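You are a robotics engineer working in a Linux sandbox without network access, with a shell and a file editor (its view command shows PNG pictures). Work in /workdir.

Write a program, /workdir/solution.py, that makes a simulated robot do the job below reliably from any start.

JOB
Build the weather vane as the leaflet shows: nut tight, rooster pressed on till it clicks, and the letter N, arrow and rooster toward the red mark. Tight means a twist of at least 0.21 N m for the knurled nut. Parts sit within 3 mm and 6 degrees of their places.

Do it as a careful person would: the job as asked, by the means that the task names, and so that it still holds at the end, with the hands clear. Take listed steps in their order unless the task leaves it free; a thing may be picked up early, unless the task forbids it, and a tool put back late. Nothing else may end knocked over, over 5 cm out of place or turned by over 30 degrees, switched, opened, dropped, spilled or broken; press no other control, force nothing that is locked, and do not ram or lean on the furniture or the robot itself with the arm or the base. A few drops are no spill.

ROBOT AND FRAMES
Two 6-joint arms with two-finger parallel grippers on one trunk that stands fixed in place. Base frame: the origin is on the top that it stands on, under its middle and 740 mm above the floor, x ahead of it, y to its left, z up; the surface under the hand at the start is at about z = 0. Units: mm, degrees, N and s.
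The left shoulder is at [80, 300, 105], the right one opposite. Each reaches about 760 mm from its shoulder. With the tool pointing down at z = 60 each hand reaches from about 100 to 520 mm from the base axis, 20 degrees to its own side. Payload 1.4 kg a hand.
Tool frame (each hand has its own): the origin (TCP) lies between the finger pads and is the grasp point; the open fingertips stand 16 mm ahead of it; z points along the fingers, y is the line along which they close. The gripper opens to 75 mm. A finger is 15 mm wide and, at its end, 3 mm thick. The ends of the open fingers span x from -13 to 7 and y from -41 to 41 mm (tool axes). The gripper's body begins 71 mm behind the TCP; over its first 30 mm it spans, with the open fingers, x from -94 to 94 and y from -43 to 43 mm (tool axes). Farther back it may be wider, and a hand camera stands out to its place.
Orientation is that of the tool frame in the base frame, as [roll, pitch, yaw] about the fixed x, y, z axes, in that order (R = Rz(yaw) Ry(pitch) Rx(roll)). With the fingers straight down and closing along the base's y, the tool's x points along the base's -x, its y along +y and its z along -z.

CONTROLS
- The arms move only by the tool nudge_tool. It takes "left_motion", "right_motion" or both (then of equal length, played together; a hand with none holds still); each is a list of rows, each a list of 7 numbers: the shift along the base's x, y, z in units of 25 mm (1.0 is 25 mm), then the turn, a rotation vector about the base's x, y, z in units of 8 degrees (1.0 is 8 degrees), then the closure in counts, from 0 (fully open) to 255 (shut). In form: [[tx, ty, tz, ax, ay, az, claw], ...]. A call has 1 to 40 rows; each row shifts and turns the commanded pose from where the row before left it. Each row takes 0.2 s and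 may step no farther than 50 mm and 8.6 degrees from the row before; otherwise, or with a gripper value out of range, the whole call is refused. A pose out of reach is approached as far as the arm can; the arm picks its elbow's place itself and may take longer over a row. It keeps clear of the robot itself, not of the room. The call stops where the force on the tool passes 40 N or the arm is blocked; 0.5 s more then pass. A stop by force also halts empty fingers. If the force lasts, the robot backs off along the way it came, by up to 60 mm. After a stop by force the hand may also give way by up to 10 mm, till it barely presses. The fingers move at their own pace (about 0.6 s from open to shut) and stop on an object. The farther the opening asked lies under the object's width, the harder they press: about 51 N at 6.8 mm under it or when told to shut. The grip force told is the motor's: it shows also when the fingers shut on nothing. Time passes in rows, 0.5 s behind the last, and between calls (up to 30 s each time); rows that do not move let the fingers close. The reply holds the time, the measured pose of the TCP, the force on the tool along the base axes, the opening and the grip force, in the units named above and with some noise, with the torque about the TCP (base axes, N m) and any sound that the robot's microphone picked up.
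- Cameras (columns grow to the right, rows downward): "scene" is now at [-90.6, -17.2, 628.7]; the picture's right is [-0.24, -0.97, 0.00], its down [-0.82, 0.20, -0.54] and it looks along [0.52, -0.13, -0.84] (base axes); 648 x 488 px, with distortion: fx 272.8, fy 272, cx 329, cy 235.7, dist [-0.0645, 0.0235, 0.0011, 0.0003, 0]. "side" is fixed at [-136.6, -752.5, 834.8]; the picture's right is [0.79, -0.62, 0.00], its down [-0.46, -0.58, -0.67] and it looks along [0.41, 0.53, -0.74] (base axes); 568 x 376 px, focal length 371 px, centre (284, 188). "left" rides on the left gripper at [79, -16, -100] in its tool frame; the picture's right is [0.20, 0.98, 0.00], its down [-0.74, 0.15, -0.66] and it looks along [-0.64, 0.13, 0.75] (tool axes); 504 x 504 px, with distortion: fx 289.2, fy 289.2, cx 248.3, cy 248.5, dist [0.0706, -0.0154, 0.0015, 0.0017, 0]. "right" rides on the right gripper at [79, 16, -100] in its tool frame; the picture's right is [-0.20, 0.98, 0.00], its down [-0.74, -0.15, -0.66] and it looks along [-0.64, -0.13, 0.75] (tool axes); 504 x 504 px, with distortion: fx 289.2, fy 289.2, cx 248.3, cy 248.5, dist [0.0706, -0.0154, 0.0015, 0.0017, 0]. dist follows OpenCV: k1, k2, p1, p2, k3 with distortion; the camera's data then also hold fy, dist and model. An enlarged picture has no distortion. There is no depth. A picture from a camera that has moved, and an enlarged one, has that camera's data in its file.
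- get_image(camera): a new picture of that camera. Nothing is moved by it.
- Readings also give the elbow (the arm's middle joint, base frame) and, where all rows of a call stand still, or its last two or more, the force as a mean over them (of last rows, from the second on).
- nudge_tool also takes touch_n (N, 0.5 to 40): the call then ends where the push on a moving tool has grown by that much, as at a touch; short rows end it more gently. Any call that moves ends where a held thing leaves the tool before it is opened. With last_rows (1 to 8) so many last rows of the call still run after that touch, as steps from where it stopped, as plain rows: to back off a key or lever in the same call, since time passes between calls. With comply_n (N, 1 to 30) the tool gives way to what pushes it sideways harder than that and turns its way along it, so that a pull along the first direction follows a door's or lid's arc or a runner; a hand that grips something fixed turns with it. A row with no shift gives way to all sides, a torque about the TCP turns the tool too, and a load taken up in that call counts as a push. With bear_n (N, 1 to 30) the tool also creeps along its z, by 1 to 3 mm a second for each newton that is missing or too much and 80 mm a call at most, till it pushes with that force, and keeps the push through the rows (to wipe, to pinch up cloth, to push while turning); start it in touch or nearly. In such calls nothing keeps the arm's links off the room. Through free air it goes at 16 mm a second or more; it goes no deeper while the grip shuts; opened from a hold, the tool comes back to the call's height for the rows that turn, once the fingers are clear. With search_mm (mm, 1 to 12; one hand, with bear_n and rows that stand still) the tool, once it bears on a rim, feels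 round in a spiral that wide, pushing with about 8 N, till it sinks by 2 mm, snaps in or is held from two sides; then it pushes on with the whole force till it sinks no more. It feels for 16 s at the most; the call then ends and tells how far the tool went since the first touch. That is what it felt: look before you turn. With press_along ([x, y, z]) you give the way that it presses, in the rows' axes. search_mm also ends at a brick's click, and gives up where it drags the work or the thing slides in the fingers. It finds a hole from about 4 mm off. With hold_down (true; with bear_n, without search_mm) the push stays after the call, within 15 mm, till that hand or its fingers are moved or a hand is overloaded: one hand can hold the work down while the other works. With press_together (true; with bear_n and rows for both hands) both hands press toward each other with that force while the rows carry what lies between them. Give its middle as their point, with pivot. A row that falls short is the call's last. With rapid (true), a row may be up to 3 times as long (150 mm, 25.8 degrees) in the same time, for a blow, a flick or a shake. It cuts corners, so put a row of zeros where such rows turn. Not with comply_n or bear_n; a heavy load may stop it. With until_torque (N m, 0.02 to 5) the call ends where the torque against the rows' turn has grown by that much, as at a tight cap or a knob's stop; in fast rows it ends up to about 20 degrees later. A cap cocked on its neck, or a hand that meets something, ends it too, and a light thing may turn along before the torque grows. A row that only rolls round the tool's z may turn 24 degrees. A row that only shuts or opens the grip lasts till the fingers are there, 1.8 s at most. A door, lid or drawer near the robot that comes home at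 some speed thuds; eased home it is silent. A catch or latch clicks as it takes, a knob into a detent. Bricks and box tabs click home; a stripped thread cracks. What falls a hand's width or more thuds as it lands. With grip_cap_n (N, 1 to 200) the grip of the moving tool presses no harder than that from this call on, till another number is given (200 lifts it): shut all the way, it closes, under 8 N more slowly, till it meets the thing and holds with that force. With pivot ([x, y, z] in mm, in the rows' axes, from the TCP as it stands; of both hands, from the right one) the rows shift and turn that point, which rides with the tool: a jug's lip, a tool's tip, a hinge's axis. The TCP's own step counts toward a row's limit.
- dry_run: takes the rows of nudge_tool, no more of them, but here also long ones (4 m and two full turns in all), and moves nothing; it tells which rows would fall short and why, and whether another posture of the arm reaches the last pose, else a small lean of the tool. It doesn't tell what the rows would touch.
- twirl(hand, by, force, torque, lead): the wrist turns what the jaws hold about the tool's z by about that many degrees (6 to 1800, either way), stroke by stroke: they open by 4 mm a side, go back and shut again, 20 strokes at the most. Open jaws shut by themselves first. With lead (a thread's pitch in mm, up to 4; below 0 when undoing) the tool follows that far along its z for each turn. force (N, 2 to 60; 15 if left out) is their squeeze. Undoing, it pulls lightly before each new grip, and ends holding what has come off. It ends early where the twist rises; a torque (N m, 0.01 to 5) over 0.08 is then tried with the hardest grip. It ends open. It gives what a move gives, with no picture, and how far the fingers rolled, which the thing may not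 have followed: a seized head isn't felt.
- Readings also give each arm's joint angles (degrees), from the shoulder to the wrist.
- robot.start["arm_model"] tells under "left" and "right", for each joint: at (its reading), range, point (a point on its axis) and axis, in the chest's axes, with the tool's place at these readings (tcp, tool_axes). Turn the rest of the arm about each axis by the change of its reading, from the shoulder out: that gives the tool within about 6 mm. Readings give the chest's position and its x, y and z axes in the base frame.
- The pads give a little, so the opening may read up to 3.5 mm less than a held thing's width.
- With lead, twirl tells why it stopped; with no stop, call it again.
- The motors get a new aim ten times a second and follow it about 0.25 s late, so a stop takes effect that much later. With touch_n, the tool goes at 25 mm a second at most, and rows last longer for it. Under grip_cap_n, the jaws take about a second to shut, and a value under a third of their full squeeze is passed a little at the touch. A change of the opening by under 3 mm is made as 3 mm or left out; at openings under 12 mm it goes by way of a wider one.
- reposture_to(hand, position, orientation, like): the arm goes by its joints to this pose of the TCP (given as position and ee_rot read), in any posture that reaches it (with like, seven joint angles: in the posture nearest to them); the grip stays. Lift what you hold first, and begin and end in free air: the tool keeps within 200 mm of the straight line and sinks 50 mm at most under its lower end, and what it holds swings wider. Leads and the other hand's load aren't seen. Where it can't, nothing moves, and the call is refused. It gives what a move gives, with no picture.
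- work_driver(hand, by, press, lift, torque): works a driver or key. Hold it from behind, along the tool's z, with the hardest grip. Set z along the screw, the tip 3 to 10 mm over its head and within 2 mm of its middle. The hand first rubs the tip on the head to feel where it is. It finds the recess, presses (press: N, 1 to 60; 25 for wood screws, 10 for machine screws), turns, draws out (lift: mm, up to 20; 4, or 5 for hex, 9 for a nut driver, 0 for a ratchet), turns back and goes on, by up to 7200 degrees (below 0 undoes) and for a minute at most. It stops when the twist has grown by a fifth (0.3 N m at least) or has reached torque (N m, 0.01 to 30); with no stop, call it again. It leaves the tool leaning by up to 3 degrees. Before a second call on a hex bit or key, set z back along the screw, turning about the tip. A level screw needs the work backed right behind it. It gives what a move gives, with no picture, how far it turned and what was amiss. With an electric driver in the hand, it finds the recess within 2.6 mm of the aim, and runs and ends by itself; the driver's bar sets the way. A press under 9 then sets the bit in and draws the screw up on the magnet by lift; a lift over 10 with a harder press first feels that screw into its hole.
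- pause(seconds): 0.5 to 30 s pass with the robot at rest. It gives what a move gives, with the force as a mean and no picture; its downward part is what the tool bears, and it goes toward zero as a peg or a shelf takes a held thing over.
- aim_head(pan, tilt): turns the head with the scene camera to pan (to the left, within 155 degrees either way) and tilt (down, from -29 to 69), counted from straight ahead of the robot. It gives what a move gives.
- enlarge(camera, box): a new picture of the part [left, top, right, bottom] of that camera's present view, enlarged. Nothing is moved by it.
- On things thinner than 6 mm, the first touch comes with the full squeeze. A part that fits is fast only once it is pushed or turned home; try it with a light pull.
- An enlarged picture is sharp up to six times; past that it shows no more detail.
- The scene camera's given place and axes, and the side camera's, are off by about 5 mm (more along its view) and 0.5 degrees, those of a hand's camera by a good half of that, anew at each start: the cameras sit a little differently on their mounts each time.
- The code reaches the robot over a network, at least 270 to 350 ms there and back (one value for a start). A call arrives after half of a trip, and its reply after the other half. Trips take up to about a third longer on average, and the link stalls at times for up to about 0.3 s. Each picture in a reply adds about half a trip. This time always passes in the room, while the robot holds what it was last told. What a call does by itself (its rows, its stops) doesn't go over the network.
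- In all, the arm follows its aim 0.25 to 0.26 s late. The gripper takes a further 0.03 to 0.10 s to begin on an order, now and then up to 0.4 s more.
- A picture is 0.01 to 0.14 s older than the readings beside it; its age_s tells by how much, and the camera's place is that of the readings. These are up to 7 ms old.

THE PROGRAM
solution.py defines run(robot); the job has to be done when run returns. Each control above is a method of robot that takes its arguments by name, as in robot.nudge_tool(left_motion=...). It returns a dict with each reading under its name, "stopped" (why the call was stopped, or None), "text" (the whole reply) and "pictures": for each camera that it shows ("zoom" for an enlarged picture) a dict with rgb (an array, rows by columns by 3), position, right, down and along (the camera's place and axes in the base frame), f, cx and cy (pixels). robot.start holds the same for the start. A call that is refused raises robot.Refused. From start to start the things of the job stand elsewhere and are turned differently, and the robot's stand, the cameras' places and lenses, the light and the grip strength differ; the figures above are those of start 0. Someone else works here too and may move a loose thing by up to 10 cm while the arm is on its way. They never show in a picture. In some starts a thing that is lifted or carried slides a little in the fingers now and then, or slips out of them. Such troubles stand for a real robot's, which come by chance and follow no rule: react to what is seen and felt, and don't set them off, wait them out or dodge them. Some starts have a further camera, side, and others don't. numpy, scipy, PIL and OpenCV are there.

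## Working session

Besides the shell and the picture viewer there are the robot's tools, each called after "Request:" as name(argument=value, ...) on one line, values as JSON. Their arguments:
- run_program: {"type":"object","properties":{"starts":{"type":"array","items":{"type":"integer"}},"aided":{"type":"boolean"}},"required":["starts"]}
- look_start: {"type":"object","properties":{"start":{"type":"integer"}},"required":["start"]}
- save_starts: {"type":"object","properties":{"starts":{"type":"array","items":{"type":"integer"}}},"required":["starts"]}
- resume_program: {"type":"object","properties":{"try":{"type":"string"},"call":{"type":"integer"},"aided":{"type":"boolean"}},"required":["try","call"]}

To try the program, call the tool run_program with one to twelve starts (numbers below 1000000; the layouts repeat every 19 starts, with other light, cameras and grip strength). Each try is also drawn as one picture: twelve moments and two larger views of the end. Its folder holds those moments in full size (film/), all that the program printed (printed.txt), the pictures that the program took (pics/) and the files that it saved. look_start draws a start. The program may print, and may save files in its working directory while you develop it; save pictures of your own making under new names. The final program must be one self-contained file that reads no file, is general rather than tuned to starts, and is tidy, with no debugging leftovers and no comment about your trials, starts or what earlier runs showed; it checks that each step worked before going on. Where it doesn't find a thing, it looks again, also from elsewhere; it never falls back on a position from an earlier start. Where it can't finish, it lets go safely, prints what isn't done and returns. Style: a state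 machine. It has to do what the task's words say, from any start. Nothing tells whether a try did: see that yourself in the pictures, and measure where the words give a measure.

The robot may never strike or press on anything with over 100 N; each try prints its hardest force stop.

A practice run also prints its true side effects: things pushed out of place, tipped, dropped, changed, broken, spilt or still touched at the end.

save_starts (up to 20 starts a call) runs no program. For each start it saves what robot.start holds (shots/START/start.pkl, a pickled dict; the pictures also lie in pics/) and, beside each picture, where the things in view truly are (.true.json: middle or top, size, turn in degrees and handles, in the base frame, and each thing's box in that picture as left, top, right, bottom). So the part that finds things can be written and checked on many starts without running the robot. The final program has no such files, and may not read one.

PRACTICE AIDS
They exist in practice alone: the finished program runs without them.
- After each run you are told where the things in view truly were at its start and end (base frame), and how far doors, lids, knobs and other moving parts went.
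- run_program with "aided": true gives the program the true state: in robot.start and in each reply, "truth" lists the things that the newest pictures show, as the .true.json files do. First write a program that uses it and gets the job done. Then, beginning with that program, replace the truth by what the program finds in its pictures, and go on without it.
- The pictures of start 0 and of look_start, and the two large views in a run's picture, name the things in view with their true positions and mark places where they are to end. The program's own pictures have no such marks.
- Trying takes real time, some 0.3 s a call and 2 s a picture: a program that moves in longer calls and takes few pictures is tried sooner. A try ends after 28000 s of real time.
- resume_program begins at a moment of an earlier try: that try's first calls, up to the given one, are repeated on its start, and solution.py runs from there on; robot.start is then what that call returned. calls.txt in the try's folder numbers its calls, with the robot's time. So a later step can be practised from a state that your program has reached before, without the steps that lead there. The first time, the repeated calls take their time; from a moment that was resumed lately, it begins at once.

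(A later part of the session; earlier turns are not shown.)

```bash
cd /workdir && cat src/s00_head.py src/s10_geom.py src/s20_shape.py src/s25_parts.py
```

```text
"""Builds the weather vane of the leaflet with two arms."""
import itertools

import cv2
import numpy as np
from scipy.spatial.transform import Rotation

DEG = np.pi / 180
UP = np.array([0.0, 0.0, 1.0])
HANDS = ("right", "left")


class Trouble(Exception):
    """A step did not work out."""


# ---------------------------------------------------------------- poses

def _turn(angle, i, j):
    """Rotation matrices that turn axis i toward axis j; angle (degrees) may be an array."""
    angle = np.asarray(angle, float) * DEG
    m = np.zeros(angle.shape + (3, 3))
    m[..., 3 - i - j, 3 - i - j] = 1
    m[..., i, i] = m[..., j, j] = np.cos(angle)
    m[..., j, i] = np.sin(angle)
    m[..., i, j] = -m[..., j, i]
    return m


def rx(angle):
    return _turn(angle, 1, 2)


def ry(angle):
    return _turn(angle, 2, 0)


def rz(angle):
    return _turn(angle, 0, 1)


def pose(rot=np.eye(3), at=(0, 0, 0)):
    m = np.eye(4)
    m[:3, :3], m[:3, 3] = rot, at
    return m


def spin(angle):
    return pose(rz(angle))


def shift(x=0.0, y=0.0, z=0.0):
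    return pose(at=(x, y, z))


def inverse(m):
    return pose(m[:3, :3].T, -m[:3, :3].T @ m[:3, 3])


def carry(m, points):
    return np.asarray(points, float) @ m[:3, :3].T + m[:3, 3]


def to_rotvec(rot):
    return Rotation.from_matrix(rot).as_rotvec() / DEG


def from_rotvec(vector):
    return cv2.Rodrigues(np.asarray(vector, float) * DEG)[0]


def twist(six):
    """The pose made of a shift (mm) and a rotation vector (degrees)."""
    return pose(from_rotvec(six[3:]), six[:3])


def moved(m, six):
    """Pose m shifted along, and turned on the spot about, the outer frame's axes."""
    return pose(from_rotvec(six[3:]) @ m[:3, :3], m[:3, 3] + six[:3])


def difference(a, b):
    """The six numbers for which moved(b, six) is a."""
    return np.r_[a[:3, 3] - b[:3, 3], to_rotvec(a[:3, :3] @ b[:3, :3].T)]


def norm(v):
    return np.linalg.norm(v, axis=-1)


def unit(v):
    v = np.asarray(v, float)
    return v / np.maximum(norm(v), 1e-9)[..., None]


def dot(a, b):
    return (a * b).sum(-1)


def wrap(angle, period=360):
    return (angle + period / 2) % period - period / 2


def heading(m):
    return np.arctan2(m[1, 0], m[0, 0]) / DEG


def lean(m):
    return np.arccos(np.clip(m[2, 2], -1, 1)) / DEG


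# ---------------------------------------------------------------- arm kinematics

FINGERS_DOWN = np.diag([-1.0, 1.0, -1.0])
SIDE = {"right": 1, "left": -1}
SHOULDER = {hand: np.array([60.0, -300.0 * side, 105.0]) for hand, side in SIDE.items()}
UPPER_ARM = np.array([0.0, 0.0, 264.0])
FOREARM = np.array([-60.0, 0.0, 245.0])
WRIST = np.array([0.0, 0.0, -73.9])
HAND = np.array([44.0, 0.0, 166.3])
LIMITS = {hand: np.array([sorted((-148 * side, 173 * side)), (-88, 118), (2, 175), (-88, 88), (-88, 88), (-118, 118)], float)
          for hand, side in SIDE.items()}


def tool_pose(at, yaw=0.0, tilt=0.0):
    """Fingers down, closing level; a positive tilt swings the fingertips toward yaw and lowers the camera."""
    return pose(rz(yaw) @ ry(-tilt) @ FINGERS_DOWN, at)


def links(hand, q):
    """Origin and axes of upper arm, forearm, wrist and tool; q may hold many sets of joint angles."""
    q = np.asarray(q, float)
    base = rz(q[..., 0])
    upper = base @ ry(q[..., 1])
    fore = upper @ ry(q[..., 2])
    wrist = fore @ ry(q[..., 3] - 180)
    tool = wrist @ rx(q[..., 4]) @ rz(q[..., 5]) @ FINGERS_DOWN
    shoulder = SHOULDER[hand] + 20 * base[..., 0]
    elbow = shoulder + upper @ UPPER_ARM
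    joint = elbow + fore @ FOREARM
    return (shoulder, upper), (elbow, fore), (joint, wrist), (joint + wrist @ WRIST + tool @ HAND, tool)


def forward(hand, q):
    at, rot = links(hand, q)[3]
    return pose(rot, at)


def backward(hand, m):
    """Joint angles that put the tool at pose m (or at many poses); where the arm is too short it is fully stretched."""
    joint = m[..., :3, 3] - m[..., :3, :3] @ HAND - SHOULDER[hand]
    swing = np.arctan2(joint[..., 1], joint[..., 0]) / DEG
    rot = rz(-swing) @ m[..., :3, :3] @ FINGERS_DOWN
    pitch = np.arctan2(rot[..., 0, 2], rot[..., 2, 2]) / DEG
    wrist = ry(pitch) @ WRIST
    out, up = norm(joint[..., :2]) - 20 - wrist[..., 0], joint[..., 2] - wrist[..., 2]
    a, b = norm(UPPER_ARM), norm(FOREARM)
    bend = np.arccos(np.clip((out * out + up * up - a * a - b * b) / (2 * a * b), -1, 1))
    shoulder = (np.arctan2(out, up) - np.arctan2(b * np.sin(bend), a + b * np.cos(bend))) / DEG
    elbow = (bend - np.arctan2(FOREARM[0], FOREARM[2])) / DEG
    return np.stack([swing, shoulder, elbow, pitch + 180 - shoulder - elbow, np.arcsin(np.clip(-rot[..., 1, 2], -1, 1)) / DEG,
                     np.arctan2(rot[..., 1, 0], rot[..., 1, 1]) / DEG], -1)


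def joint_room(hand, q):
    """Degrees left to the nearest joint limit; the elbow also keeps away from full stretch."""
    return np.minimum(np.minimum(q - LIMITS[hand][:, 0], LIMITS[hand][:, 1] - q).min(-1), q[..., 2] - 28)


# ---------------------------------------------------------------- shapes

BLACK, COPPER, BRASS, STEEL, WOOD, RED, GREEN, TABLE = range(8)
UPRIGHT = pose(rx(90))  # an outline drawn in x and y stands up in x and z


def rectangle(length, width, x=0.0, y=0.0):
    return np.array([(-1, -1), (1, -1), (1, 1), (-1, 1)]) * (length / 2, width / 2) + (x, y)


def triangulate(outline):
    """Ear clipping of an anticlockwise outline, as index triples."""
    def area(a, b, c):
        return (b[0] - a[0]) * (c[1] - a[1]) - (b[1] - a[1]) * (c[0] - a[0])

    left, found = list(range(len(outline))), []
    while len(left) > 2:
        for k in range(len(left)):
            ear = left[k - 2], left[k - 1], left[k]
            a, b, c = outline[list(ear)]
            if area(a, b, c) > 0 and not any(min(area(a, b, p), area(b, c, p), area(c, a, p)) > 0
                                             for p in outline[[i for i in left if i not in ear]]):
                break
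        found.append(ear)
        left.remove(ear[1])
    return found


class Solid:
    """An obstacle: a box, or (with two sizes) a cylinder, about the origin of a frame."""

    def __init__(self, frame, *size):
        self.frame, self.half = frame, np.array(size, float) / 2

    def at(self, frame):
        return Solid(frame @ self.frame, *(2 * self.half))

    def distance(self, points):
        local = (points - self.frame[:3, 3]) @ self.frame[:3, :3]
        if len(self.half) == 2:
            local = np.stack([norm(local[..., :2]), local[..., 2]], -1)
        beyond = np.abs(local) - self.half
        return norm(np.maximum(beyond, 0)) + np.minimum(beyond.max(-1), 0)


def block(length, width, low, high, x=0.0, y=0.0):
    return Solid(shift(x, y, (low + high) / 2), length, width, high - low)


def post(diameter, low, high, x=0.0, y=0.0):
    return Solid(shift(x, y, (low + high) / 2), diameter, high - low)


class Shape:
    """A thing's edges, to be matched in pictures, its faces, which hide edges, and solids that enclose it."""

    def __init__(self, step=1.5, round=False):
        self.step, self.round = step, round
        self.sharp = np.zeros((0, 13))   # point, tangent, both faces' normals, colour
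        self.smooth = np.zeros((0, 10))  # point on an axis, axis, radius, normal (radial, axial), colour
        self.faces = np.zeros((0, 3, 3))
        self.sphere = None
        self.solids = []

    def _sharp(self, frame, colour, points, *directions):
        rot = frame[:3, :3].T
        columns = [carry(frame, points)] + [np.broadcast_to(d, points.shape) @ rot for d in directions]
        self.sharp = np.vstack([self.sharp, np.c_[np.hstack(columns), np.full(len(points), colour)]])

    def _fractions(self, length):
        count = max(1, int(round(length / self.step)))
        return ((np.arange(count) + 0.5) / count)[:, None]

    def edge(self, a, b, one, other, colour, frame=np.eye(4)):
        a, b = np.asarray(a, float), np.asarray(b, float)
        self._sharp(frame, colour, a + (b - a) * self._fractions(norm(b - a)), unit(b - a), one, other)
        return self

    def mark(self, outline, z, colour, frame=np.eye(4)):
        """An outline on a face: paint, or the rim of a hole."""
        for a, b in zip(outline, np.roll(outline, -1, 0)):
            self.edge((*a, z), (*b, z), UP, UP, colour, frame)
        return self

    def loft(self, sections, colour, frame=np.eye(4)):
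        """A body through level sections, each an (outline, z), listed from below; the outlines run anticlockwise."""
        rings = np.array([np.c_[outline, np.full(len(outline), z)] for outline, z in sections], float)
        ahead = np.roll(rings, -1, 1)
        walls = unit(np.cross(ahead[1:] - rings[:-1], rings[1:] - ahead[:-1]))
        ends = np.tile(UP, (1, rings.shape[1], 1))
        normals = np.concatenate([-ends, walls, ends])
        for k, n in np.ndindex(rings.shape[:2]):
            if normals[k, n] @ normals[k + 1, n] < 0.85:
                self.edge(rings[k, n], ahead[k, n], normals[k, n], normals[k + 1, n], colour, frame)
            if k and normals[k, n] @ normals[k, n - 1] < 0.85:
                self.edge(rings[k - 1, n], rings[k, n], normals[k, n], normals[k, n - 1], colour, frame)
        low, high = rings.min((0, 1)), rings.max((0, 1))
        self.solids.append(Solid(frame @ shift(*(low + high) / 2), *(high - low)))
        ears = np.array(triangulate(rings[0, :, :2]))
        faces = [np.stack(corners, 2).reshape(-1, 3, 3) for corners in
                 ((rings[:-1], ahead[:-1], ahead[1:]), (rings[:-1], ahead[1:], rings[1:]))]
        self.faces = np.vstack([self.faces, carry(frame, np.vstack(faces + [rings[-1][ears], rings[0][ears[:, ::-1]]]))])
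        return self

    def prism(self, outline, low, high, colour, frame=np.eye(4)):
        outline = np.asarray(outline, float)
        if cv2.contourArea(outline.astype(np.float32), True) < 0:
            outline = outline[::-1]
        return self.loft([(outline, low), (outline, high)], colour, frame)

    def box(self, length, width, low, high, colour, x=0.0, y=0.0, frame=np.eye(4)):
        return self.prism(rectangle(length, width, x, y), low, high, colour, frame)

    def ring(self, radius, z, colour, frame=np.eye(4), one=(0, 1), other=(0, 1)):
        """A circular edge between two faces with the given (radial, axial) normals."""
        out = rz(360 * self._fractions(2 * np.pi * radius)[:, 0])[..., 0]
        self._sharp(frame, colour, out * radius + z * UP, np.cross(UP, out),
                    out * one[0] + UP * one[1], out * other[0] + UP * other[1])
        return self

    def lathe(self, profile, colour, frame=np.eye(4), hides=True):
        """A turned body; profile lists (radius, z) from below."""
        profile = np.array([(0, profile[0][1]), *profile, (0, profile[-1][1])], float)
        normals = unit(np.diff(profile, axis=0)[:, ::-1] * (1, -1))
        for k in range(1, len(profile) - 1):
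            if normals[k - 1] @ normals[k] < 0.85 and profile[k, 0] > 1:
                self.ring(*profile[k], colour, frame, normals[k - 1], normals[k])
        for a, b, normal in zip(profile, profile[1:], normals):
            if normal[0] > 0.05:
                r, z = (a + (b - a) * self._fractions(norm(b - a))).T
                rest = np.tile([*normal, colour], (len(r), 1))
                rows = np.c_[carry(frame, z[:, None] * UP), np.tile(frame[:3, 2], (len(r), 1)), r, rest]
                self.smooth = np.vstack([self.smooth, rows])
        return self._turned_faces(profile, frame) if hides else self

    def _turned_faces(self, profile, frame):
        self.solids.append(post(2 * profile[:, 0].max(), profile[0, 1], profile[-1, 1]).at(frame))
        spokes = rz(np.linspace(0, 360, 13))[..., 0]
        grid = spokes * profile[:, None, :1] + UP * profile[:, None, 1:]
        a, b, c, d = grid[:-1, :-1], grid[:-1, 1:], grid[1:, 1:], grid[1:, :-1]
        faces = np.vstack([np.stack(corners, 2).reshape(-1, 3, 3) for corners in ((a, b, c), (a, c, d))])
        self.faces = np.vstack([self.faces, carry(frame, faces)])
        return self

    def ball(self, radius, height, colour):
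        """A sphere with flat top and bottom."""
        self.sphere = radius, height / 2, colour
        angles = np.linspace(-1, 1, 6) * np.arcsin(height / 2 / radius)
        normals = np.c_[np.cos(angles), np.sin(angles)]
        profile = normals * radius + (0, height / 2)
        self.ring(*profile[0], colour, one=normals[0], other=(0, -1)).ring(*profile[-1], colour, one=normals[-1])
        return self._turned_faces(np.vstack([(0, 0), profile, (0, height)]), np.eye(4))

    def add(self, other, frame):
        self._sharp(frame, other.sharp[:, 12], *(other.sharp[:, k:k + 3] for k in (0, 3, 6, 9)))
        smooth = np.c_[carry(frame, other.smooth[:, :3]), other.smooth[:, 3:6] @ frame[:3, :3].T, other.smooth[:, 6:]]
        self.smooth = np.vstack([self.smooth, smooth])
        self.faces = np.vstack([self.faces, carry(frame, other.faces)])
        self.solids += [solid.at(frame) for solid in other.solids]
        return self

    def hull(self, spacing=6):
        """Sparse points that span the shape."""
        points = self.sharp[:, :3]
        if self.sphere:
            points = np.vstack([points, self.faces.reshape(-1, 3)])
        points = np.vstack([points, self.smooth[:, :3]])
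        return points[np.unique(np.round(points / spacing), axis=0, return_index=True)[1]]

    def outline_from(self, eye):
        """Edge points that face the eye, the normals of their planes of sight, colours, and which lie on the outline."""
        point, tangent, one, other = (self.sharp[:, k:k + 3] for k in (0, 3, 6, 9))
        sight = unit(eye - point)
        facing = np.c_[dot(one, sight), dot(other, sight)]
        keep = (facing.max(1) > 0.03) & ((facing.min(1) > 0.03) | (facing.min(1) < 0))
        normal = unit(np.cross(tangent, sight))
        normal *= np.where(dot(normal, one + other) < 0, -1, 1)[:, None]
        found = [(point[keep], normal[keep], self.sharp[keep, 12], facing.min(1)[keep] < 0)]
        centre, axis = self.smooth[:, :3], self.smooth[:, 3:6]
        radius, radial, axial, colour = self.smooth[:, 6:].T
        height = dot(eye - centre, axis)
        across = eye - centre - height[:, None] * axis
        cosine = (radial * radius - axial * height) / (radial * norm(across) + 1e-9)
        keep = np.abs(cosine) < 1
        for sign in (1, -1):
            sine = sign * np.sqrt(np.maximum(1 - cosine ** 2, 0))
            out = unit(across) * cosine[:, None] + np.cross(axis, unit(across)) * sine[:, None]
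            found.append(((centre + out * radius[:, None])[keep], (out * radial[:, None] + axis * axial[:, None])[keep],
                          colour[keep], np.ones(keep.sum(), bool)))
        if self.sphere:
            radius, middle, colour = self.sphere
            sight, cosine = unit(eye - middle * UP), min(radius / norm(eye - middle * UP), 1)
            circle = rz(360 * self._fractions(2 * np.pi * radius)[:, 0])[..., 0][:, :2] @ np.linalg.svd(sight[None])[2][1:]
            normal = sight * cosine + circle * np.sqrt(1 - cosine ** 2)
            normal = normal[np.abs(normal[:, 2]) * radius < middle]
            found.append((normal * radius + middle * UP, normal, np.full(len(normal), colour), np.ones(len(normal), bool)))
        return [np.concatenate(column) for column in zip(*found)]


def hidden(points, faces, slack=0.8):
    """Which points lie behind a face; both are given in a camera's frame."""
    if not len(points) or not len(faces):
        return np.zeros(len(points), bool)
    spots = points[:, :2] / points[:, 2:]
    beside = ((faces[..., :2] < spots.min(0) * faces[..., 2:]).all(1) | (faces[..., :2] > spots.max(0) * faces[..., 2:]).all(1))
    faces = faces[~beside.any(1) & (faces[..., 2].min(1) < points[:, 2].max())]
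    normals = np.cross(faces[:, 1] - faces[:, 0], faces[:, 2] - faces[:, 0])
    offsets = dot(normals, faces[:, 0])
    faces, normals, offsets = (a[offsets < -1e-6] for a in (faces, normals, offsets))
    inside = points @ normals.T * (1 - slack / norm(points))[:, None] < offsets
    for k in range(3):
        inside &= points @ np.cross(faces[:, k - 1], faces[:, k]).T <= 0
    return inside.any(1)


# ---------------------------------------------------------------- the kit, the room and the hand

def outline(text):
    return np.array(text.split(), float).reshape(-1, 2)


LETTER_OUTLINES = {
    "S": outline("""-14.5 13.7 -14.5 10.3 -7 4.7 8.4 4.5 15.2 11.8 11.8 22.7 -5.8 29.1 -7 32.9 -3.1 36.5 4.1 36.5 10.5 32.4
        13.6 33.6 14.2 36.9 6.6 42.4 -6 42.5 -13.6 35.4 -10.3 24.1 6.7 18.2 8.4 13.7 4.8 10 -4.1 10.1 -11.1 15.1"""),
    "N": outline("-15 5.7 -12 4.3 -9 5.7 -9 30.3 9.6 5.5 12 4.3 15 5.7 15 40.9 12 42.3 9 40.9 9 16.3 -9.6 41.1 -12 42.3 -15 40.9"),
    "W": outline("""-11.8 4.7 -6.2 4.7 0 21.7 6.2 4.7 11.8 4.7 20.2 40.6 17.5 42.6 14.2 41.9 8.4 17.4 2.8 32.4 -2.8 32.4
        -8.4 17.4 -14.2 41.9 -17.5 42.6 -20.2 40.6"""),
    "E": outline("""-13.2 7.6 -11.7 6.1 13.4 6.1 14.8 9.1 13.4 12.1 -7.2 12.1 -7.2 21.6 9.2 21.6 10.5 24.6 9.2 27.6 -7.2 27.6
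        -7.2 37.1 13.4 37.1 14.8 40.1 13.4 43.1 -11.7 43.1 -13.2 41.6""")}
ROOSTER_OUTLINE = outline("""-5.5 23.2 10.1 23 25.2 32.9 31.3 47.7 30.6 50.7 33.3 68.8 33.6 79.2 42.6 80.8 33 86 29.5 90.2
    21.1 89.2 10.3 56.5 -10 54.2 -19.9 77.9 -33.9 94.2 -49.4 91.6 -59.4 78 -57.4 74.2 -53.3 73.6 -44.9 84.3 -37.8 85.6
    -33.5 80.1 -35.6 77.7 -40.4 80.5 -42.9 80.5 -55.1 68.8 -58.6 54.9 -55.5 52 -51.1 52.7 -46.8 66.2 -41.8 71 -36.2 67.3
    -36.2 64.3 -39.7 65.3 -41.9 64.3 -50.3 52.7 -50.4 39.6 -46.6 37.9 -42.7 39.6 -42.6 50.1 -38.7 55.5 -33.5 54.1
    -23.6 40.9 -19.9 32.4""")
ROOSTER_COMB = outline("18.9 86.7 15.6 96.5 22 91.6 23.6 100.1 27.9 90.8 33.7 97.5 32.7 86.3")
ROOSTER_LEG = outline("-5.5 23.2 -7 15.8 -5.1 4.5 -1.2 4.5 -3 16.1 -1.4 23.2")
RED_MARK = outline("41 20.2 41 -20.2 81.8 0")
SHEET = pose(rx(62))
SLOTS = {"mast": shift(80, 45, 43), "rooster": shift(-50, 45, 26), "S": shift(-90, -45, 26), "N": shift(-30, -45, 26),
         "W": shift(30, -45, 26), "E": shift(90, -45, 26)}


def square(side):
    return rectangle(side, side)


def tenon(shape, length, width, depth, colour):
    return shape.loft([(rectangle(length - 2, width - 2), -depth), (rectangle(length, width), 1.5 - depth),
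                       (rectangle(length, width), 0)], colour)


def base_shape():
    shape = Shape(2).box(169.4, 129.5, 0, 14, WOOD).box(69.6, 69.6, 14, 19, BLACK).box(25.6, 25.6, 19, 55, BLACK)
    for x, y in square(2):
        shape.lathe([(4.2, 14), (4.2, 15.4)], STEEL, shift(72.5 * x, 52.3 * y), False)
        shape.lathe([(4.5, 19), (4.5, 20.2)], STEEL, shift(26.2 * x, 26.2 * y), False)
    return shape.mark(square(13), 55, BLACK).mark(RED_MARK, 14, RED)


def holder_shape():
    shape = Shape(3).box(249.4, 149.6, 0, 10, WOOD)
    for name, slot in SLOTS.items():
        length, width = {"mast": (31, 31), "rooster": (34, 24)}.get(name, (30.5, 23.5))
        shape.box(length, width, 10, slot[2, 3] - 1, WOOD, *slot[:2, 3])
    return shape


def mast_shape():
    shape = tenon(Shape(1.5), 12, 12, 32, STEEL).lathe([(14, 0), (14, 5.8)], STEEL)
    shape.loft([(square(12), 5.8), (square(12), 126), (square(9), 129)], STEEL)
    return shape.lathe([(4.1, 129), (4.1, 147)], STEEL).lathe([(3.2, 147), (3.2, 173.5), (1.5, 176)], STEEL)


def cross_shape():
    shape = Shape(1.5).box(24.8, 24.8, 0, 24, BLACK).mark(square(13.3), 24, BLACK)
    for turn in (pose(rz(angle)) for angle in range(0, 360, 90)):
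        shape.box(64, 7.7, 0.3, 7.6, BLACK, 44.4, frame=turn).box(17.6, 13.6, 0, 18, BLACK, 85.2, frame=turn)
        shape.mark(rectangle(12.2, 7.8, 85.2), 18, BLACK, turn)
    return shape


def letter_shape(name):
    shape = tenon(Shape(1), 10, 6, 13, BRASS).box(29.8, 6.6, 0, 4.9, BRASS)
    return shape.prism(LETTER_OUTLINES[name], -2.95, 2.95, BRASS, UPRIGHT)


def arrow_shape():
    shape = Shape(1.5).lathe([(10.85, 0), (10.85, 31.8)], BLACK).box(21.8, 13.6, 31.8, 46, BLACK)
    shape.mark(rectangle(16.5, 8.3), 46, BLACK).box(81, 6.2, 21.1, 27.5, BLACK, 51.4).box(54, 6.2, 21.1, 27.5, BLACK, -37.9)
    shape.prism(outline("92 7.8 135.5 24.3 92 40.8"), -2, 2, BLACK, UPRIGHT)
    tail = outline("-64.8 27.5 -77.8 43 -122 43 -106 24.3 -122 5.6 -77.8 5.6 -64.8 21.1")
    return shape.prism(tail, -2, 2, BLACK, UPRIGHT)


def rooster_shape():
    shape = tenon(Shape(1.5), 14, 6, 12, COPPER).box(25.8, 7.8, 0, 4.6, COPPER)
    shape.prism(ROOSTER_OUTLINE, -3, 3, COPPER, UPRIGHT).prism(ROOSTER_COMB, -2.5, 2.5, RED, UPRIGHT)
    for x in (0, 10):
        shape.prism(ROOSTER_LEG + (x, 0), -2.4, 2.4, COPPER, UPRIGHT)
    return shape


def finger_shape(gap):
    """The blades of both fingers, in the tool frame."""
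    shape = Shape(1.5)
    for side in (1, -1):
        sections = []
        for z, near, far, back, thick in ((-46, 10.9, -47.5, 4, 26), (-20.2, 8.1, -31.7, 10, 5.7), (15, 4.7, -6.4, 5.9, 2.5)):
            corners = np.array([(far, 0), (near, 0), (back, thick), (far + 1, thick)]) + (0, gap / 2)
            sections.append(((corners * (1, side))[::side], z))
        shape.loft(sections, BLACK)
    shape.sharp = shape.sharp[shape.sharp[:, 2] > -35]
    return shape


def hand_faces(hand, gap):
    """A slightly generous hull of the hand and its camera, which hides things from other cameras."""
    shape = Shape(100).box(108, 92, -105, -66, BLACK, -42).box(72, 72, -215, -105, BLACK, -44)
    shape.box(34, 34, -118, -84, BLACK, 79, 16 * SIDE[hand]).box(80, 22, -140, -112, BLACK, 28, 8 * SIDE[hand])
    for side in (1, -1):
        shape.loft([(rectangle(108, 28, -42, side * (gap / 2 + 13)), -66), (rectangle(62, 27, -19, side * (gap / 2 + 13)), -45),
                    (rectangle(43, 7, -12, side * (gap / 2 + 3)), -19), (rectangle(15, 4, -1, side * (gap / 2 + 1.6)), 16)], BLACK)
    return shape.faces


ARM_FACES = (Shape(100).box(95, 95, -60, 310, BLACK).faces, Shape(100).box(95, 85, -45, 280, BLACK, -48).faces,
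             Shape(100).box(125, 75, -110, 20, BLACK, 30).faces)
SHAPES = {
    "base": base_shape(), "holder": holder_shape(), "mast": mast_shape(), "cross": cross_shape(),
    "sleeve": Shape(1, True).lathe([(14, 0), (14, 25)], BLACK).ring(9.3, 25, BLACK),
    "large ball": Shape(1, True).ball(28, 50.2, COPPER).ring(9.25, 50.2, COPPER),
    "small ball": Shape(1, True).ball(20, 31.8, COPPER).ring(9.15, 31.8, COPPER),
    "nut": Shape(1, True).lathe([(15.35, 0), (15.35, 14)], BRASS).ring(4.2, 14, BRASS),
    "arrow": arrow_shape(), "rooster": rooster_shape(), **{name: letter_shape(name) for name in LETTER_OUTLINES},
    "can": Shape(50).box(250, 160, 0, 205, GREEN, 20).box(270, 40, 0, 305, GREEN, 20).box(220, 50, 20, 305, GREEN, -205),
    "leaflet": Shape(50).box(430, 305, -20, 5, WOOD, 0, 148, SHEET),
    "stand": Shape(2).box(70, 60, 0, 10, WOOD).lathe([(3, 10), (3, 32)], STEEL)}
```

```bash
cd /workdir && cat src/s30_vision.py src/s32_detect.py src/s35_belief.py
```

```text
# ---------------------------------------------------------------- matching shapes to pictures

class View:
    """One picture, free of distortion, with the camera's pose as the robot gives it."""

    def __init__(self, picture):
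        self.given = pose(np.array([picture[axis] for axis in ("right", "down", "along")]).T, picture["position"])
        left, _, right = np.linalg.svd(self.given[:3, :3])
        self.given[:3, :3] = left @ right
        self.focal = np.array([picture["f"], picture.get("fy", picture["f"])])
        self.centre = np.array([picture["cx"], picture["cy"]]) - 0.5
        self.rgb = np.ascontiguousarray(picture["rgb"])
        self.size = np.array(self.rgb.shape[1::-1])
        self.valid = np.ones(self.rgb.shape[:2], np.uint8)
        if "dist" in picture:
            matrix = np.r_[np.c_[np.diag(self.focal), self.centre], [(0, 0, 1)]]
            maps = cv2.initUndistortRectifyMap(matrix, np.array(picture["dist"], float), None, matrix,
                                               tuple(self.size), cv2.CV_32FC1)
            self.rgb = cv2.remap(self.rgb, *maps, cv2.INTER_CUBIC, borderMode=cv2.BORDER_REPLICATE)
            self.valid = cv2.erode(cv2.remap(self.valid, *maps, cv2.INTER_NEAREST), np.ones((7, 7), np.uint8))
        self._slopes = {}

    def slopes(self, blur):
        """Gradients along columns and rows of the three colours, on a scale that favours dark tones."""
        if blur not in self._slopes:
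            tone = cv2.GaussianBlur(np.log(self.rgb.astype(np.float32) + 40), (0, 0), blur)
            self._slopes[blur] = [cv2.Sobel(tone, -1, *axis, ksize=3, scale=blur / 8) for axis in ((1, 0), (0, 1))]
        return self._slopes[blur]

    def responses(self, stride):
        """For twelve directions, how much each pixel (of every stride) looks like an edge across that direction."""
        if ("responses", stride) not in self._slopes:
            gx, gy = (slope[::stride, ::stride] for slope in self.slopes(1.0 if stride == 1 else 0.75 * stride))
            xx, xy, yy = dot(gx, gx), dot(gx, gy), dot(gy, gy)
            maps = []
            for c, s in rz(np.arange(12) * 15)[:, :2, 0].astype(np.float32):
                across = np.maximum(c * c * xx + 2 * c * s * xy + s * s * yy, 0)
                response = np.maximum(np.sqrt(across) - 1.5 * np.sqrt(np.maximum(xx + yy - across, 0)), 0)
                maps.append(response / (response + 0.06))
            self._slopes["responses", stride] = maps
        return self._slopes["responses", stride]

    def project(self, points):
        """Pixels of points given in the camera's frame."""
        return points[..., :2] / points[..., 2:] * self.focal + self.centre

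    def ray(self, pixels):
        return np.concatenate([(pixels - self.centre) / self.focal, np.ones(np.shape(pixels)[:-1] + (1,))], -1)

    def shows(self, pixels, border=3):
        inside = ((pixels > border) & (pixels < self.size - 1 - border)).all(-1)
        x, y = np.moveaxis(np.where(inside[..., None], pixels, 0).astype(int), -1, 0)
        return inside & (self.valid[y, x] > 0)


def sample(image, pixels):
    pixels = pixels.astype(np.float32)
    return cv2.remap(image, pixels[..., 0], pixels[..., 1], cv2.INTER_LINEAR)


class Edges:
    """The edges of one shape that a view should show; poses and faces are given in the camera's frame."""

    def __init__(self, view, shape, where, faces, most=500):
        self.view = view
        points, normals, colours, outer = shape.outline_from(inverse(where)[:3, 3])
        seen = carry(where, points)
        keep = np.flatnonzero(seen[:, 2] > 20)
        keep = keep[view.shows(view.project(seen[keep]))]
        if len(keep) > 2 * most:
            keep = np.random.default_rng(0).choice(keep, 2 * most, replace=False)
        keep = keep[~hidden(seen[keep], carry(where, shape.faces))][:most if len(keep) == 2 * most else None]
        count = len(keep)
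        keep = keep[~hidden(seen[keep], faces)]
        self.unhidden = len(keep) / max(count, 1)
        self.points, self.colours, self.outer = points[keep], colours[keep], outer[keep]
        self.pixels = view.project(seen[keep])
        self.normals = unit((normals[keep] @ where[:3, :3].T)[:, :2] / view.focal)
        self.scale = view.focal[0] / np.median(seen[keep, 2]) if len(keep) else 1.0  # pixels to the mm
        self.dark = self.outer & (self.colours == BLACK)

    def search(self, reach):
        """Finds, along each edge point's normal, where the picture has edges of that direction."""
        blur = 1.0 if reach < 9 else 1.5
        steps = np.arange(-np.ceil(reach) - 1, np.ceil(reach) + 2)
        line = self.pixels[:, None] + self.normals[:, None] * steps[:, None]
        tangent = self.normals[:, None, ::-1] * (1, -1)
        gx, gy = (sum(sample(slope, line + k * tangent) for k in (-1.5, 0, 1.5)) / 3 for slope in self.view.slopes(blur))
        nx, ny = self.normals.T[:, :, None, None]
        rise = gx * nx + gy * ny
        across, along = norm(rise), norm(gx * ny - gy * nx)
        before, here, after = across[:, :-2], across[:, 1:-1], across[:, 2:]
        peak = (here >= before) & (here > after) & (here > 2 * along[:, 1:-1])
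        self.strength = peak * here ** 3 / (here ** 3 + 0.022 ** 3) * (0.5 + here / (here + 0.15))
        self.strength[self.dark[:, None] & (rise[:, 1:-1].sum(-1) < 0)] *= 0.3
        self.offsets = steps[1:-1] + peak * 0.5 * (after - before) / np.maximum(2 * here - before - after, 1e-9)

    def pull(self, where, spread):
        """For the shape at this pose: each point's miss in pixels, its weight, and its slopes for a small motion."""
        seen = carry(where, self.points)
        at = dot(self.view.project(seen) - self.pixels, self.normals)
        misses = self.offsets - at[:, None]
        votes = self.strength * np.exp(-0.5 * (misses / spread) ** 2)
        total = votes.sum(1)
        lateral = self.normals * self.view.focal / seen[:, 2:]
        slope = np.c_[lateral, -dot(lateral, seen[:, :2]) / seen[:, 2]]
        return (dot(votes, misses) / (total + 1e-12), total / (total + 0.3),
                np.c_[slope, np.cross(seen - where[:3, 3], slope) * DEG])

    def support(self, where):
        """The share of edge points that have an edge of the picture right at them; inner edges count for less."""
        at = dot(self.view.project(carry(where, self.points)) - self.pixels, self.normals)
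        close = np.abs(self.offsets - at[:, None]) < max(1.2, 0.4 * self.scale)
        return float(np.average((self.strength * close).max(1) > 0.25, weights=np.where(self.outer, 1, 0.3)))


def best_shift(view, edges, reach):
    """The shift in pixels, up to reach, that lays the edges best on those of the picture, and its score."""
    if len(edges.pixels) < 10:
        return np.zeros(2), 0.0
    stride = int(np.clip(reach / 15, 1, 4))
    span = int(reach / stride) + 1
    bins = np.round(np.arctan2(edges.normals[:, 1], edges.normals[:, 0]) / DEG / 15).astype(int) % 12
    score = np.zeros((2 * span + 1, 2 * span + 1), np.float32)
    for k in np.unique(bins):
        response = np.pad(view.responses(stride)[k], span + 1)
        for x, y in np.round(edges.pixels[bins == k] / stride).astype(int) + 1:
            score += response[y:y + 2 * span + 1, x:x + 2 * span + 1]
    off = np.linspace(-1, 1, 2 * span + 1) ** 2
    score *= 1 - 0.1 * (off[:, None] + off)
    y, x = np.unravel_index(score.argmax(), score.shape)
    return (np.array([x, y]) - span) * float(stride), float(score.max()) / (len(edges.pixels) + 10)


def model_noise(where):
    """Covariance of the errors that remain when a shape fits a picture, for its pose in the camera's frame."""
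    noise = np.diag(np.square([0.12, 0.12, 0.12, 0.15, 0.15, 0.15]))
    noise[:3, :3] += np.outer(where[:3, 3], where[:3, 3]) * 0.004 ** 2
    return noise


class Match:
    """A shape laid on a picture's edges, given its expected pose in the camera's frame and that pose's covariance.

    The result is the pose, the share of edges found, and what the picture tells (information and pull) about it.
    """

    def __init__(self, view, shape, expected, covariance, faces, worth=25):
        self.view, self.shape, self.expected, self.covariance, self.faces = view, shape, expected, covariance, faces
        self.worth, self.prior = worth, np.linalg.inv(covariance)
        self.pose, self.found, self.count = expected, 0.0, 0
        self.information, self.pull = np.zeros((6, 6)), np.zeros(6)
        edges = Edges(view, shape, expected, faces)
        self.unhidden = edges.unhidden
        if len(edges.points) < 10:
            return
        results = [self.refine(*start) for start in self.starts(edges)]
        _, self.pose, self.found, self.count, self.information, self.pull = max(results, key=lambda result: result[0])

    def distance(self, covariance):
        """By how many standard deviations what was seen differs from the expected pose, were this its covariance."""
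        drive = self.pull + self.information @ difference(self.pose, self.expected)
        step = np.linalg.solve(self.information + np.linalg.inv(covariance), drive)
        free = np.linalg.solve(self.information + self.prior, drive)
        return float(np.sqrt(max(drive @ (free - step) + free @ self.prior @ free, 0)))

    def starts(self, edges):
        """Poses to begin from, each with the search distance that it needs."""
        arms = carry(self.expected, edges.points) - self.expected[:3, 3]
        middle = arms.mean(0)
        sight = unit(middle + self.expected[:3, 3])
        across = np.linalg.svd(sight[None])[2][1:]
        motion = np.c_[across, np.cross(middle, across) * DEG]
        spread = motion @ self.covariance @ motion.T
        gain = self.covariance @ motion.T @ np.linalg.inv(spread + 0.1 * np.eye(2))
        rest = self.covariance - gain @ motion @ self.covariance
        depth = np.sqrt(sight @ rest[:3, :3] @ sight)
        size = np.percentile(norm(arms - middle), 90)
        values, axes = np.linalg.eigh(rest[3:, 3:])
        sway = 0 if self.shape.round and abs(axes[:, 2] @ self.expected[:3, 2]) > 0.9 else np.sqrt(values[2]) * DEG * size
        reach = 3 * np.sqrt(np.linalg.eigvalsh(spread)[1])
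        zoom = depth * size / norm(self.expected[:3, 3])
        if max(reach, 3 * sway) < 2.5:
            return [(self.expected, 2.5)]
        count = int(min(2.5 * sway / max(2, size / 25), 12))
        trials = []
        for share in np.linspace(-2.5, 2.5, 2 * count + 1) if count else [0]:
            guess = moved(self.expected, rest[:, 3:] @ axes[:, 2] / np.sqrt(values[2]) * share)
            pixels, score = best_shift(self.view, Edges(self.view, self.shape, guess, self.faces, 200),
                                       min(max(reach, 2) * edges.scale, 200))
            pixel = self.view.project(middle + self.expected[:3, 3])
            step = (self.view.ray(pixel + pixels) - self.view.ray(pixel)) * (middle + self.expected[:3, 3])[2]
            trials.append((score * (1 - 0.01 * share ** 2), moved(guess, gain @ across @ step)))
        trials.sort(key=lambda trial: -trial[0])
        return [(where, float(np.clip(2 + 2 * zoom + min(sway, 1.5), 2.5, 8))) for _, where in trials[:2]]

    def refine(self, where, reach):
        found, total, drive = 0.0, np.zeros((6, 6)), np.zeros(6)
        for reach in (reach, (reach + 1) / 2, 1.2):
            edges = Edges(self.view, self.shape, where, self.faces)
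            if len(edges.points) < 10:
                return -1.0, where, 0.0, 0, total, drive
            pixels = float(np.clip(reach * edges.scale, 3, 40))
            edges.search(pixels)
            for share in (0.6, 0.45, 0.45, 0.3, 0.3, 0.2, 0.2):
                miss, weight, slope = edges.pull(where, max(pixels * share, 0.8))
                weight = weight * min(1, self.worth / (weight.sum() + 1e-9)) / np.hypot(0.4, 0.12 * edges.scale) ** 2
                total, drive = slope.T @ (slope * weight[:, None]), slope.T @ (weight * miss)
                # Blur and glare make a thing look stouter or slimmer all round, which says nothing about its distance.
                link, stout = slope.T @ (weight * edges.outer), weight @ edges.outer + np.hypot(0.4, 0.1 * edges.scale) ** -2
                total, drive = total - np.outer(link, link) / stout, drive - link * ((weight * miss) @ edges.outer) / stout
                step = np.linalg.solve(total + self.prior, drive + self.prior @ difference(self.expected, where))
                where, drive = moved(where, step), drive - total @ step
            found = edges.support(where)
        off = difference(where, self.expected)
        return found - 0.003 * off @ self.prior @ off, where, found, len(edges.points), total, drive


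# ---------------------------------------------------------------- searching a picture by colours

def probes(colour, weight, points, frame=np.eye(4)):
    """Points of a thing that should show a colour or, with a negative weight, should not."""
    points = carry(frame, np.reshape(points, (-1, 3)))
    return np.c_[points, np.full(len(points), colour), np.full(len(points), weight / len(points))]


def circle(radius, z, count=8, start=0):
    return rz(start + np.arange(count) * 360 / count)[..., 0] * radius + z * UP


def grid(xs, ys, zs):
    return np.array(list(itertools.product(*map(np.atleast_1d, (xs, ys, zs)))), float)


class Pattern:
    """How a thing on the table is known by its colours: one point that must match, the turns to try, more points."""

    def __init__(self, colour, point, turns, spacing, *more):
        self.colour, self.point, self.turns, self.spacing, self.probes = colour, np.array(point), turns, spacing, np.vstack(more)


def round_pattern(colour, radius, z, clear):
    return Pattern(colour, (0, 0, z), [0], 2, probes(colour, 2, circle(0.65 * radius, z)),
                   probes(colour, -1, circle(clear, z, 12)), probes(TABLE, 0.7, circle(clear + 5, z, 12)))


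PATTERNS = {
    "base": Pattern(BLACK, (0, 0, 35), range(0, 360, 5), 4, probes(BLACK, 1, circle(27, 19)),
                    probes(RED, 1, [(47, 12, 14), (47, -12, 14), (68, 0, 14)]),
                    probes(WOOD, 2, grid((-76, -55, -25, 0, 25, 55, 76), (-58, 58), 14)),
                    probes(WOOD, -1, np.vstack([grid((-70, 0, 70), (-80, 80), 7), grid((-98, 98), (-50, 0, 50), 7)]))),
    "holder": Pattern(WOOD, (0, 0, 10), range(0, 360, 4), 6, probes(WOOD, 2, grid((-115, -60, 0, 60, 115), (-68, 0, 68), 10)),
                      probes(BRASS, 2, grid((-90, -30, 30, 90), -45, (36, 55))),
                      probes(COPPER, 1, [(-60, 45, 68), (-45, 45, 62), (-28, 45, 85), (-75, 45, 88)]),
                      probes(WOOD, -2, np.vstack([grid((-140, 140), (-50, 0, 50), 5), grid((-90, -30, 30, 90), -90, 5)]))),
    "can": Pattern(GREEN, (0, 0, 100), range(0, 360, 10), 15, probes(GREEN, 2, grid((-85, 0, 85), 0, (10, 70, 140))),
                   probes(GREEN, 1, grid((-40, 0, 40), (-60, 60), 10)), probes(TABLE, 2, grid((-110, -60, 0, 60, 110), -105, 0)),
                   probes(GREEN, 1, [(-150, 0, 85), (-190, 0, 120), (-230, 0, 165), (20, 0, 285), (130, 0, 150)]),
                   probes(GREEN, -1, [(150, 0, 10), (-150, 0, 10), (-110, 0, 240)])),
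    "leaflet": Pattern(WOOD, carry(SHEET, (-150, 212, 0)), range(-180, 0, 2), 5,
                       probes(WOOD, 3, [(-182, 218, 0), (-140, 215, 0), (82, 225, 0), (111, 258, 0), (31, 172, 0), (2, 141, 0),
                                        (102, 58, 0), (142, 58, 0), (102, 32, 0), (142, 32, 0), (-39, 20, 0)], SHEET),
                       probes(WOOD, -3, np.vstack([grid((-100, 30, 70, 180), 45, 0), grid((-195, -110, -40, 45, 125), 240, 0)]), SHEET)),
    "stand": Pattern(WOOD, (0, 0, 10), range(0, 180, 15), 4, probes(WOOD, 2, grid((-27, 0, 27), (-22, 22), 10)),
                     probes(WOOD, -2, circle(56, 5)), probes(COPPER, -1, circle(15, 10)), probes(TABLE, 1, circle(60, 0))),
    "cross": Pattern(BLACK, (0, 0, 12), range(0, 90, 3), 3, probes(BLACK, 2, circle(85, 9, 4)),
                     probes(BLACK, 1, [circle(r, 4, 4) for r in (30, 50, 65)]),
                     probes(BLACK, -2, [circle(r, 4, 4, 45) for r in (45, 85)])),
    "arrow": Pattern(BLACK, (0, 0, 24), range(0, 360, 3), 3, probes(BLACK, 2, grid((-95, -75, -45, 40, 65, 98, 110), 0, 24)),
                     probes(BLACK, 1, grid((-108, -85, 0), 0, (11, 38))), probes(BLACK, -0.5, grid((75, 125), 0, (8, 41))),
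                     probes(BLACK, -2, grid((-100, -45, 45, 70, 125), (-30, 30), 24))),
    "large ball": round_pattern(COPPER, 30, 25, 42), "small ball": round_pattern(COPPER, 20, 16, 27),
    "sleeve": round_pattern(BLACK, 14, 12, 30), "nut": round_pattern(BRASS, 15, 7, 26)}


def colour_maps(view, eye, faces):
    """For each colour, how much each pixel speaks for (1) or against (-1) it; faces that hide the table give 0."""
    def above(value, limit, soft):
        return np.clip((value - limit) / soft, -1, 1)

    known = view.valid.copy()
    corners = carry(inverse(eye), faces)
    for triangle in view.project(corners[corners[..., 2].min(1) > 10]):
        cv2.fillConvexPoly(known, np.clip(triangle, -9999, 9999).astype(np.int32), 0)
    spots = carry(inverse(eye), grid(np.arange(50, 600, 10), np.arange(-600, 500, 10), 0))
    spots = view.project(spots[spots[:, 2] > 20])
    x, y = spots[view.shows(spots)].astype(int).T
    table = view.rgb[y, x][known[y, x] > 0]
    table = table if len(table) > 50 else view.rgb.reshape(-1, 3)
    bright = table[table.sum(1, dtype=int) >= np.percentile(table.sum(1, dtype=int), 30)]
    if (bright.max(1) < 250).mean() > 0.05:
        bright = bright[bright.max(1) < 250]
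    tone = np.log((cv2.GaussianBlur(view.rgb.astype(np.float32), (0, 0), 0.6) + 8) / (np.median(bright, 0) + 8))
    light, red, yellow = tone.mean(-1), tone[..., 0] - tone[..., 1], tone[..., 1] - tone[..., 2]
    maps = np.zeros((TABLE + 1,) + known.shape, np.float32)
    maps[BLACK] = np.minimum(above(-light, 0.6, 0.25), above(-np.abs(red), -0.2, 0.08))
    maps[COPPER] = np.minimum(above(red, 0.23, 0.08), above(yellow, 0.15, 0.1))
    maps[BRASS] = np.minimum(above(yellow - np.maximum(red, 0), 0.2, 0.08), above(red, -0.2, 0.05))
    maps[WOOD] = np.minimum(above(red + yellow, 0.18, 0.1), above(red, 0.03, 0.05))
    maps[RED] = above(red - yellow, 0.28, 0.1)
    maps[GREEN] = np.minimum(above(-red, 0.25, 0.1), above(-light, 0.2, 0.2))
    maps[TABLE] = np.minimum(above(light, -0.5, 0.2), above(-np.hypot(red, yellow), -0.2, 0.06))
    return maps * known


def candidates(view, eye, maps, pattern, count=3):
    """The best places for a pattern on the table, as (score, pose); a full match scores 1."""
    def read(points, colours):
        seen = carry(inverse(eye), points)
        pixels = view.project(seen)
        inside = view.shows(pixels, 1) & (seen[..., 2] > 20)
        x, y = np.moveaxis(np.where(inside[..., None], pixels + 0.5, 0).astype(int), -1, 0)
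        return maps[colours, y, x] * inside

    xs, ys = np.meshgrid(np.arange(-100, 950, pattern.spacing), np.arange(-950, 950, pattern.spacing))
    spots = np.c_[xs.ravel(), ys.ravel(), np.full(xs.size, pattern.point[2])]
    spots = spots[read(spots, pattern.colour) > 0.1]
    if not len(spots):
        return []
    weights = pattern.probes[:, 4] / np.abs(pattern.probes[:, 4]).sum()
    scores = np.array([read(spots[:, None] + (pattern.probes[:, :3] - pattern.point) @ rz(turn).T,
                            pattern.probes[:, 3].astype(int)) @ weights for turn in pattern.turns])
    found = []
    while len(found) < count and scores.max() > 0.25:
        best = np.argwhere(scores > scores.max() - 1e-3)
        turn, spot = best[len(best) // 2]
        rot = rz(pattern.turns[turn])
        found.append((float(scores[turn, spot]), pose(rot, spots[spot] - rot @ pattern.point)))
        scores[:, norm(spots - spots[spot]) < 35] = 0
    return found


# ---------------------------------------------------------------- what is believed about the robot and the things

class Belief:
    """Jointly Gaussian knowledge of named groups of six numbers (mm and degrees)."""

    def __init__(self):
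        self.mean, self.covariance, self.places, self.used = np.zeros(0), np.zeros((0, 0)), {}, set()

    def __getitem__(self, name):
        self.used.add(name)
        return self.mean[self.places[name]]

    def fade(self, name, share, spread):
        """Keeps only a share of what is known about a group; the rest is drawn anew with this spread."""
        if name not in self.places:
            self.places[name] = slice(len(self.mean), len(self.mean) + 6)
            self.mean, self.covariance = np.pad(self.mean, (0, 6)), np.pad(self.covariance, (0, 6))
        place = self.places[name]
        self.mean[place] *= share
        self.covariance[place] *= share
        self.covariance[:, place] *= share
        self.loosen(name, np.multiply(spread, np.sqrt(1 - share ** 2)))

    def loosen(self, name, spread, axes=np.eye(3)):
        """Adds this spread, along and about the given axes, to a group."""
        root = np.kron(np.eye(2), axes) * spread
        self.covariance[self.places[name], self.places[name]] += root @ root.T

    def slopes(self, function):
        """The pose that the function gives, and how it changes with each number."""
        self.used = set()
        value, slopes = function(), np.zeros((6, len(self.mean)))
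        for k in [k for name in self.used for k in range(len(self.mean))[self.places[name]]]:
            self.mean[k] += 1e-3
            other = function()
            self.mean[k] -= 1e-3
            turn = other[:3, :3] @ value[:3, :3].T
            slopes[:, k] = np.r_[other[:3, 3] - value[:3, 3], turn[[2, 0, 1], [1, 2, 0]] / DEG] * 1e3
        return value, slopes

    def expect(self, function):
        value, slopes = self.slopes(function)
        return value, slopes @ self.covariance @ slopes.T

    def redefine(self, name, slopes):
        """The group now stands for the deviation of another quantity, which has these slopes."""
        change = np.eye(len(self.mean))
        change[self.places[name]] = slopes
        self.covariance = change @ self.covariance @ change.T
        self.mean[self.places[name]] = 0

    def learn(self, function, seen, information, pull=np.zeros(6), noise=np.zeros((6, 6))):
        """Takes in that the function's pose was seen at this pose, with this information and remaining pull."""
        before = self.mean.copy()
        for _ in range(4):
            value, slopes = self.slopes(function)
            off = difference(value, seen) + slopes @ (before - self.mean)
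            link = self.covariance @ slopes.T
            gain = link @ np.linalg.inv(np.eye(6) + information @ (slopes @ link + noise))
            step = before + gain @ (pull - information @ off) - self.mean
            self.mean += step
            if np.abs(step).max() < 0.7:
                break
        self.covariance -= gain @ information @ link.T
        self.covariance = (self.covariance + self.covariance.T) / 2


ON_TABLE = np.array([8, 8, 0.2, 0.15, 0.15, 4])


class Thing:
    """A thing whose pose is believed relative to its parent: the table (None), another thing or an arm."""

    def __init__(self, belief, name):
        self.belief, self.name, self.shape = belief, name, SHAPES[name]
        self.parent = self.anchor = None

    def put(self, parent, anchor, spread):
        self.parent, self.anchor = parent, anchor
        self.belief.fade(self.name, 0, spread)

    def relative(self):
        return self.anchor @ twist(self.belief[self.name])

    def pose(self):
        return self.parent.pose() @ self.relative() if self.parent else self.relative()

    def pass_to(self, parent, symmetry=np.eye(4)):
        """Changes the parent, or the choice among frames in which the thing looks the same, and keeps what is known."""
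        def relative():
            return (inverse(parent.pose()) @ self.pose() if parent else self.pose()) @ symmetry

        anchor = relative()
        self.belief.redefine(self.name, self.belief.slopes(lambda: inverse(anchor) @ relative())[1])
        self.parent, self.anchor = parent, anchor

    def solids(self):
        where = self.pose()
        return [solid.at(where) for solid in self.shape.solids]


class Arm:
    """An arm's readings, and the errors that lie between them and where its tool and camera truly are."""
    DRIFT = (1.2, 1.2, 1.2, 0.25, 0.25, 0.25)

    def __init__(self, belief, hand, reply):
        self.belief, self.hand, self.claw, self.load, self.calibrated = belief, hand, 0, None, False
        self.update(reply)
        self.looked = self.joints
        for name, spread in (("joints", (1.5, 1.5, 1.5, 2, 2.5, 2.5)), ("foot", (2, 2, 2, 0.5, 0.5, 0.5)),
                             ("flange", (2.5, 2.5, 4, 0.3, 0.3, 0.3)), ("drift", self.DRIFT)):
            belief.fade((hand, name), 0, spread)

    def update(self, reply):
        roll, pitch, yaw = reply[self.hand + "_ee_rot"]
        self.set_read(pose(rz(yaw) @ ry(pitch) @ rx(roll), reply[self.hand + "_position"]))
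        self.gap = reply[self.hand + "_finger_gap"]
        self.force = np.array(reply.get(self.hand + "_mean force") or reply[self.hand + "_contact_force"], float)
        self.torque = np.array(reply[self.hand + "_torque"], float)

    def set_read(self, read):
        self.read, self.joints = read, backward(self.hand, read)

    def memory(self, joints):
        """How much of the error found at the last look still holds at these joint angles."""
        return np.exp(-(norm(joints - self.looked) / 45) ** 2)

    def refresh(self):
        """Before a look: the error that no model explains has changed with the posture."""
        if norm(self.joints - self.looked) > 0.3:
            self.belief.fade((self.hand, "drift"), 0.98 * self.memory(self.joints), self.DRIFT)
            self.looked = self.joints

    def _ends(self, joints):
        foot = shift(*SHOULDER[self.hand])
        return (foot @ twist(self.belief[self.hand, "foot"]) @ inverse(foot),
                twist(self.belief[self.hand, "flange"] + self.belief[self.hand, "drift"] * self.memory(joints)))

    def pose(self):
        foot, flange = self._ends(self.joints)
        return foot @ forward(self.hand, self.joints + self.belief[self.hand, "joints"]) @ flange

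    def joints_for(self, where):
        """The joint readings at which the tool truly has this pose."""
        joints = self.looked
        for _ in range(2):
            foot, flange = self._ends(joints)
            joints = backward(self.hand, inverse(foot) @ where @ inverse(flange)) - self.belief[self.hand, "joints"]
        return joints

    def reading_for(self, where):
        return forward(self.hand, self.joints_for(where))

    def true_joints(self):
        return backward(self.hand, self.pose())

    def faces(self):
        frames = [pose(rot, at) for at, rot in links(self.hand, self.true_joints())]
        return np.vstack([carry(frame, faces) for frame, faces in zip(frames, (*ARM_FACES, hand_faces(self.hand, self.gap)))])


class Camera:
    """The scene camera, or one that rides on an arm."""

    def __init__(self, belief, name, picture, arm=None):
        self.belief, self.name, self.arm = belief, name, arm
        view = View(picture)
        self.mount = inverse(arm.read) @ view.given if arm else view.given
        self.size, self.distortion = view.size, np.array(picture.get("dist", np.zeros(5)), float)
        self.matrix = np.r_[np.c_[np.diag(view.focal), view.centre], [(0, 0, 1)]]
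        belief.fade((name, "mount"), 0, (2.7, 2.7, 5, 0.5, 0.5, 0.5) if arm else (5, 5, 9, 0.5, 0.5, 0.5))

    def seat(self):
        return self.mount @ twist(self.belief[self.name, "mount"])

    def pose(self):
        return self.arm.pose() @ self.seat() if self.arm else self.seat()

    def pixels(self, points):
        """Where points appear in the full, distorted picture."""
        seen = carry(inverse(self.pose()), points)
        rays = np.c_[np.clip(seen[:, :2] / np.maximum(seen[:, 2:], 1), -1.5, 1.5), np.ones(len(seen))]
        return cv2.projectPoints(rays, np.zeros(3), np.zeros(3), self.matrix, self.distortion)[0][:, 0]

    def box(self, points, margin):
        """The part of the picture that holds these points with a margin (mm) around them."""
        pixels = np.clip(self.pixels(points), 0, self.size)
        low, high = pixels.min(0), pixels.max(0)
        spare = 2 * margin * self.matrix[0, 0] / norm(np.mean(points, 0) - self.pose()[:3, 3])
        size = np.clip(((high - low + spare) / self.size).max(), 1 / 6, 1) * self.size
        corner = np.clip((low + high - size) / 2, 0, self.size - size)
        return [float(value) for value in (*corner, *(corner + size))]
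```

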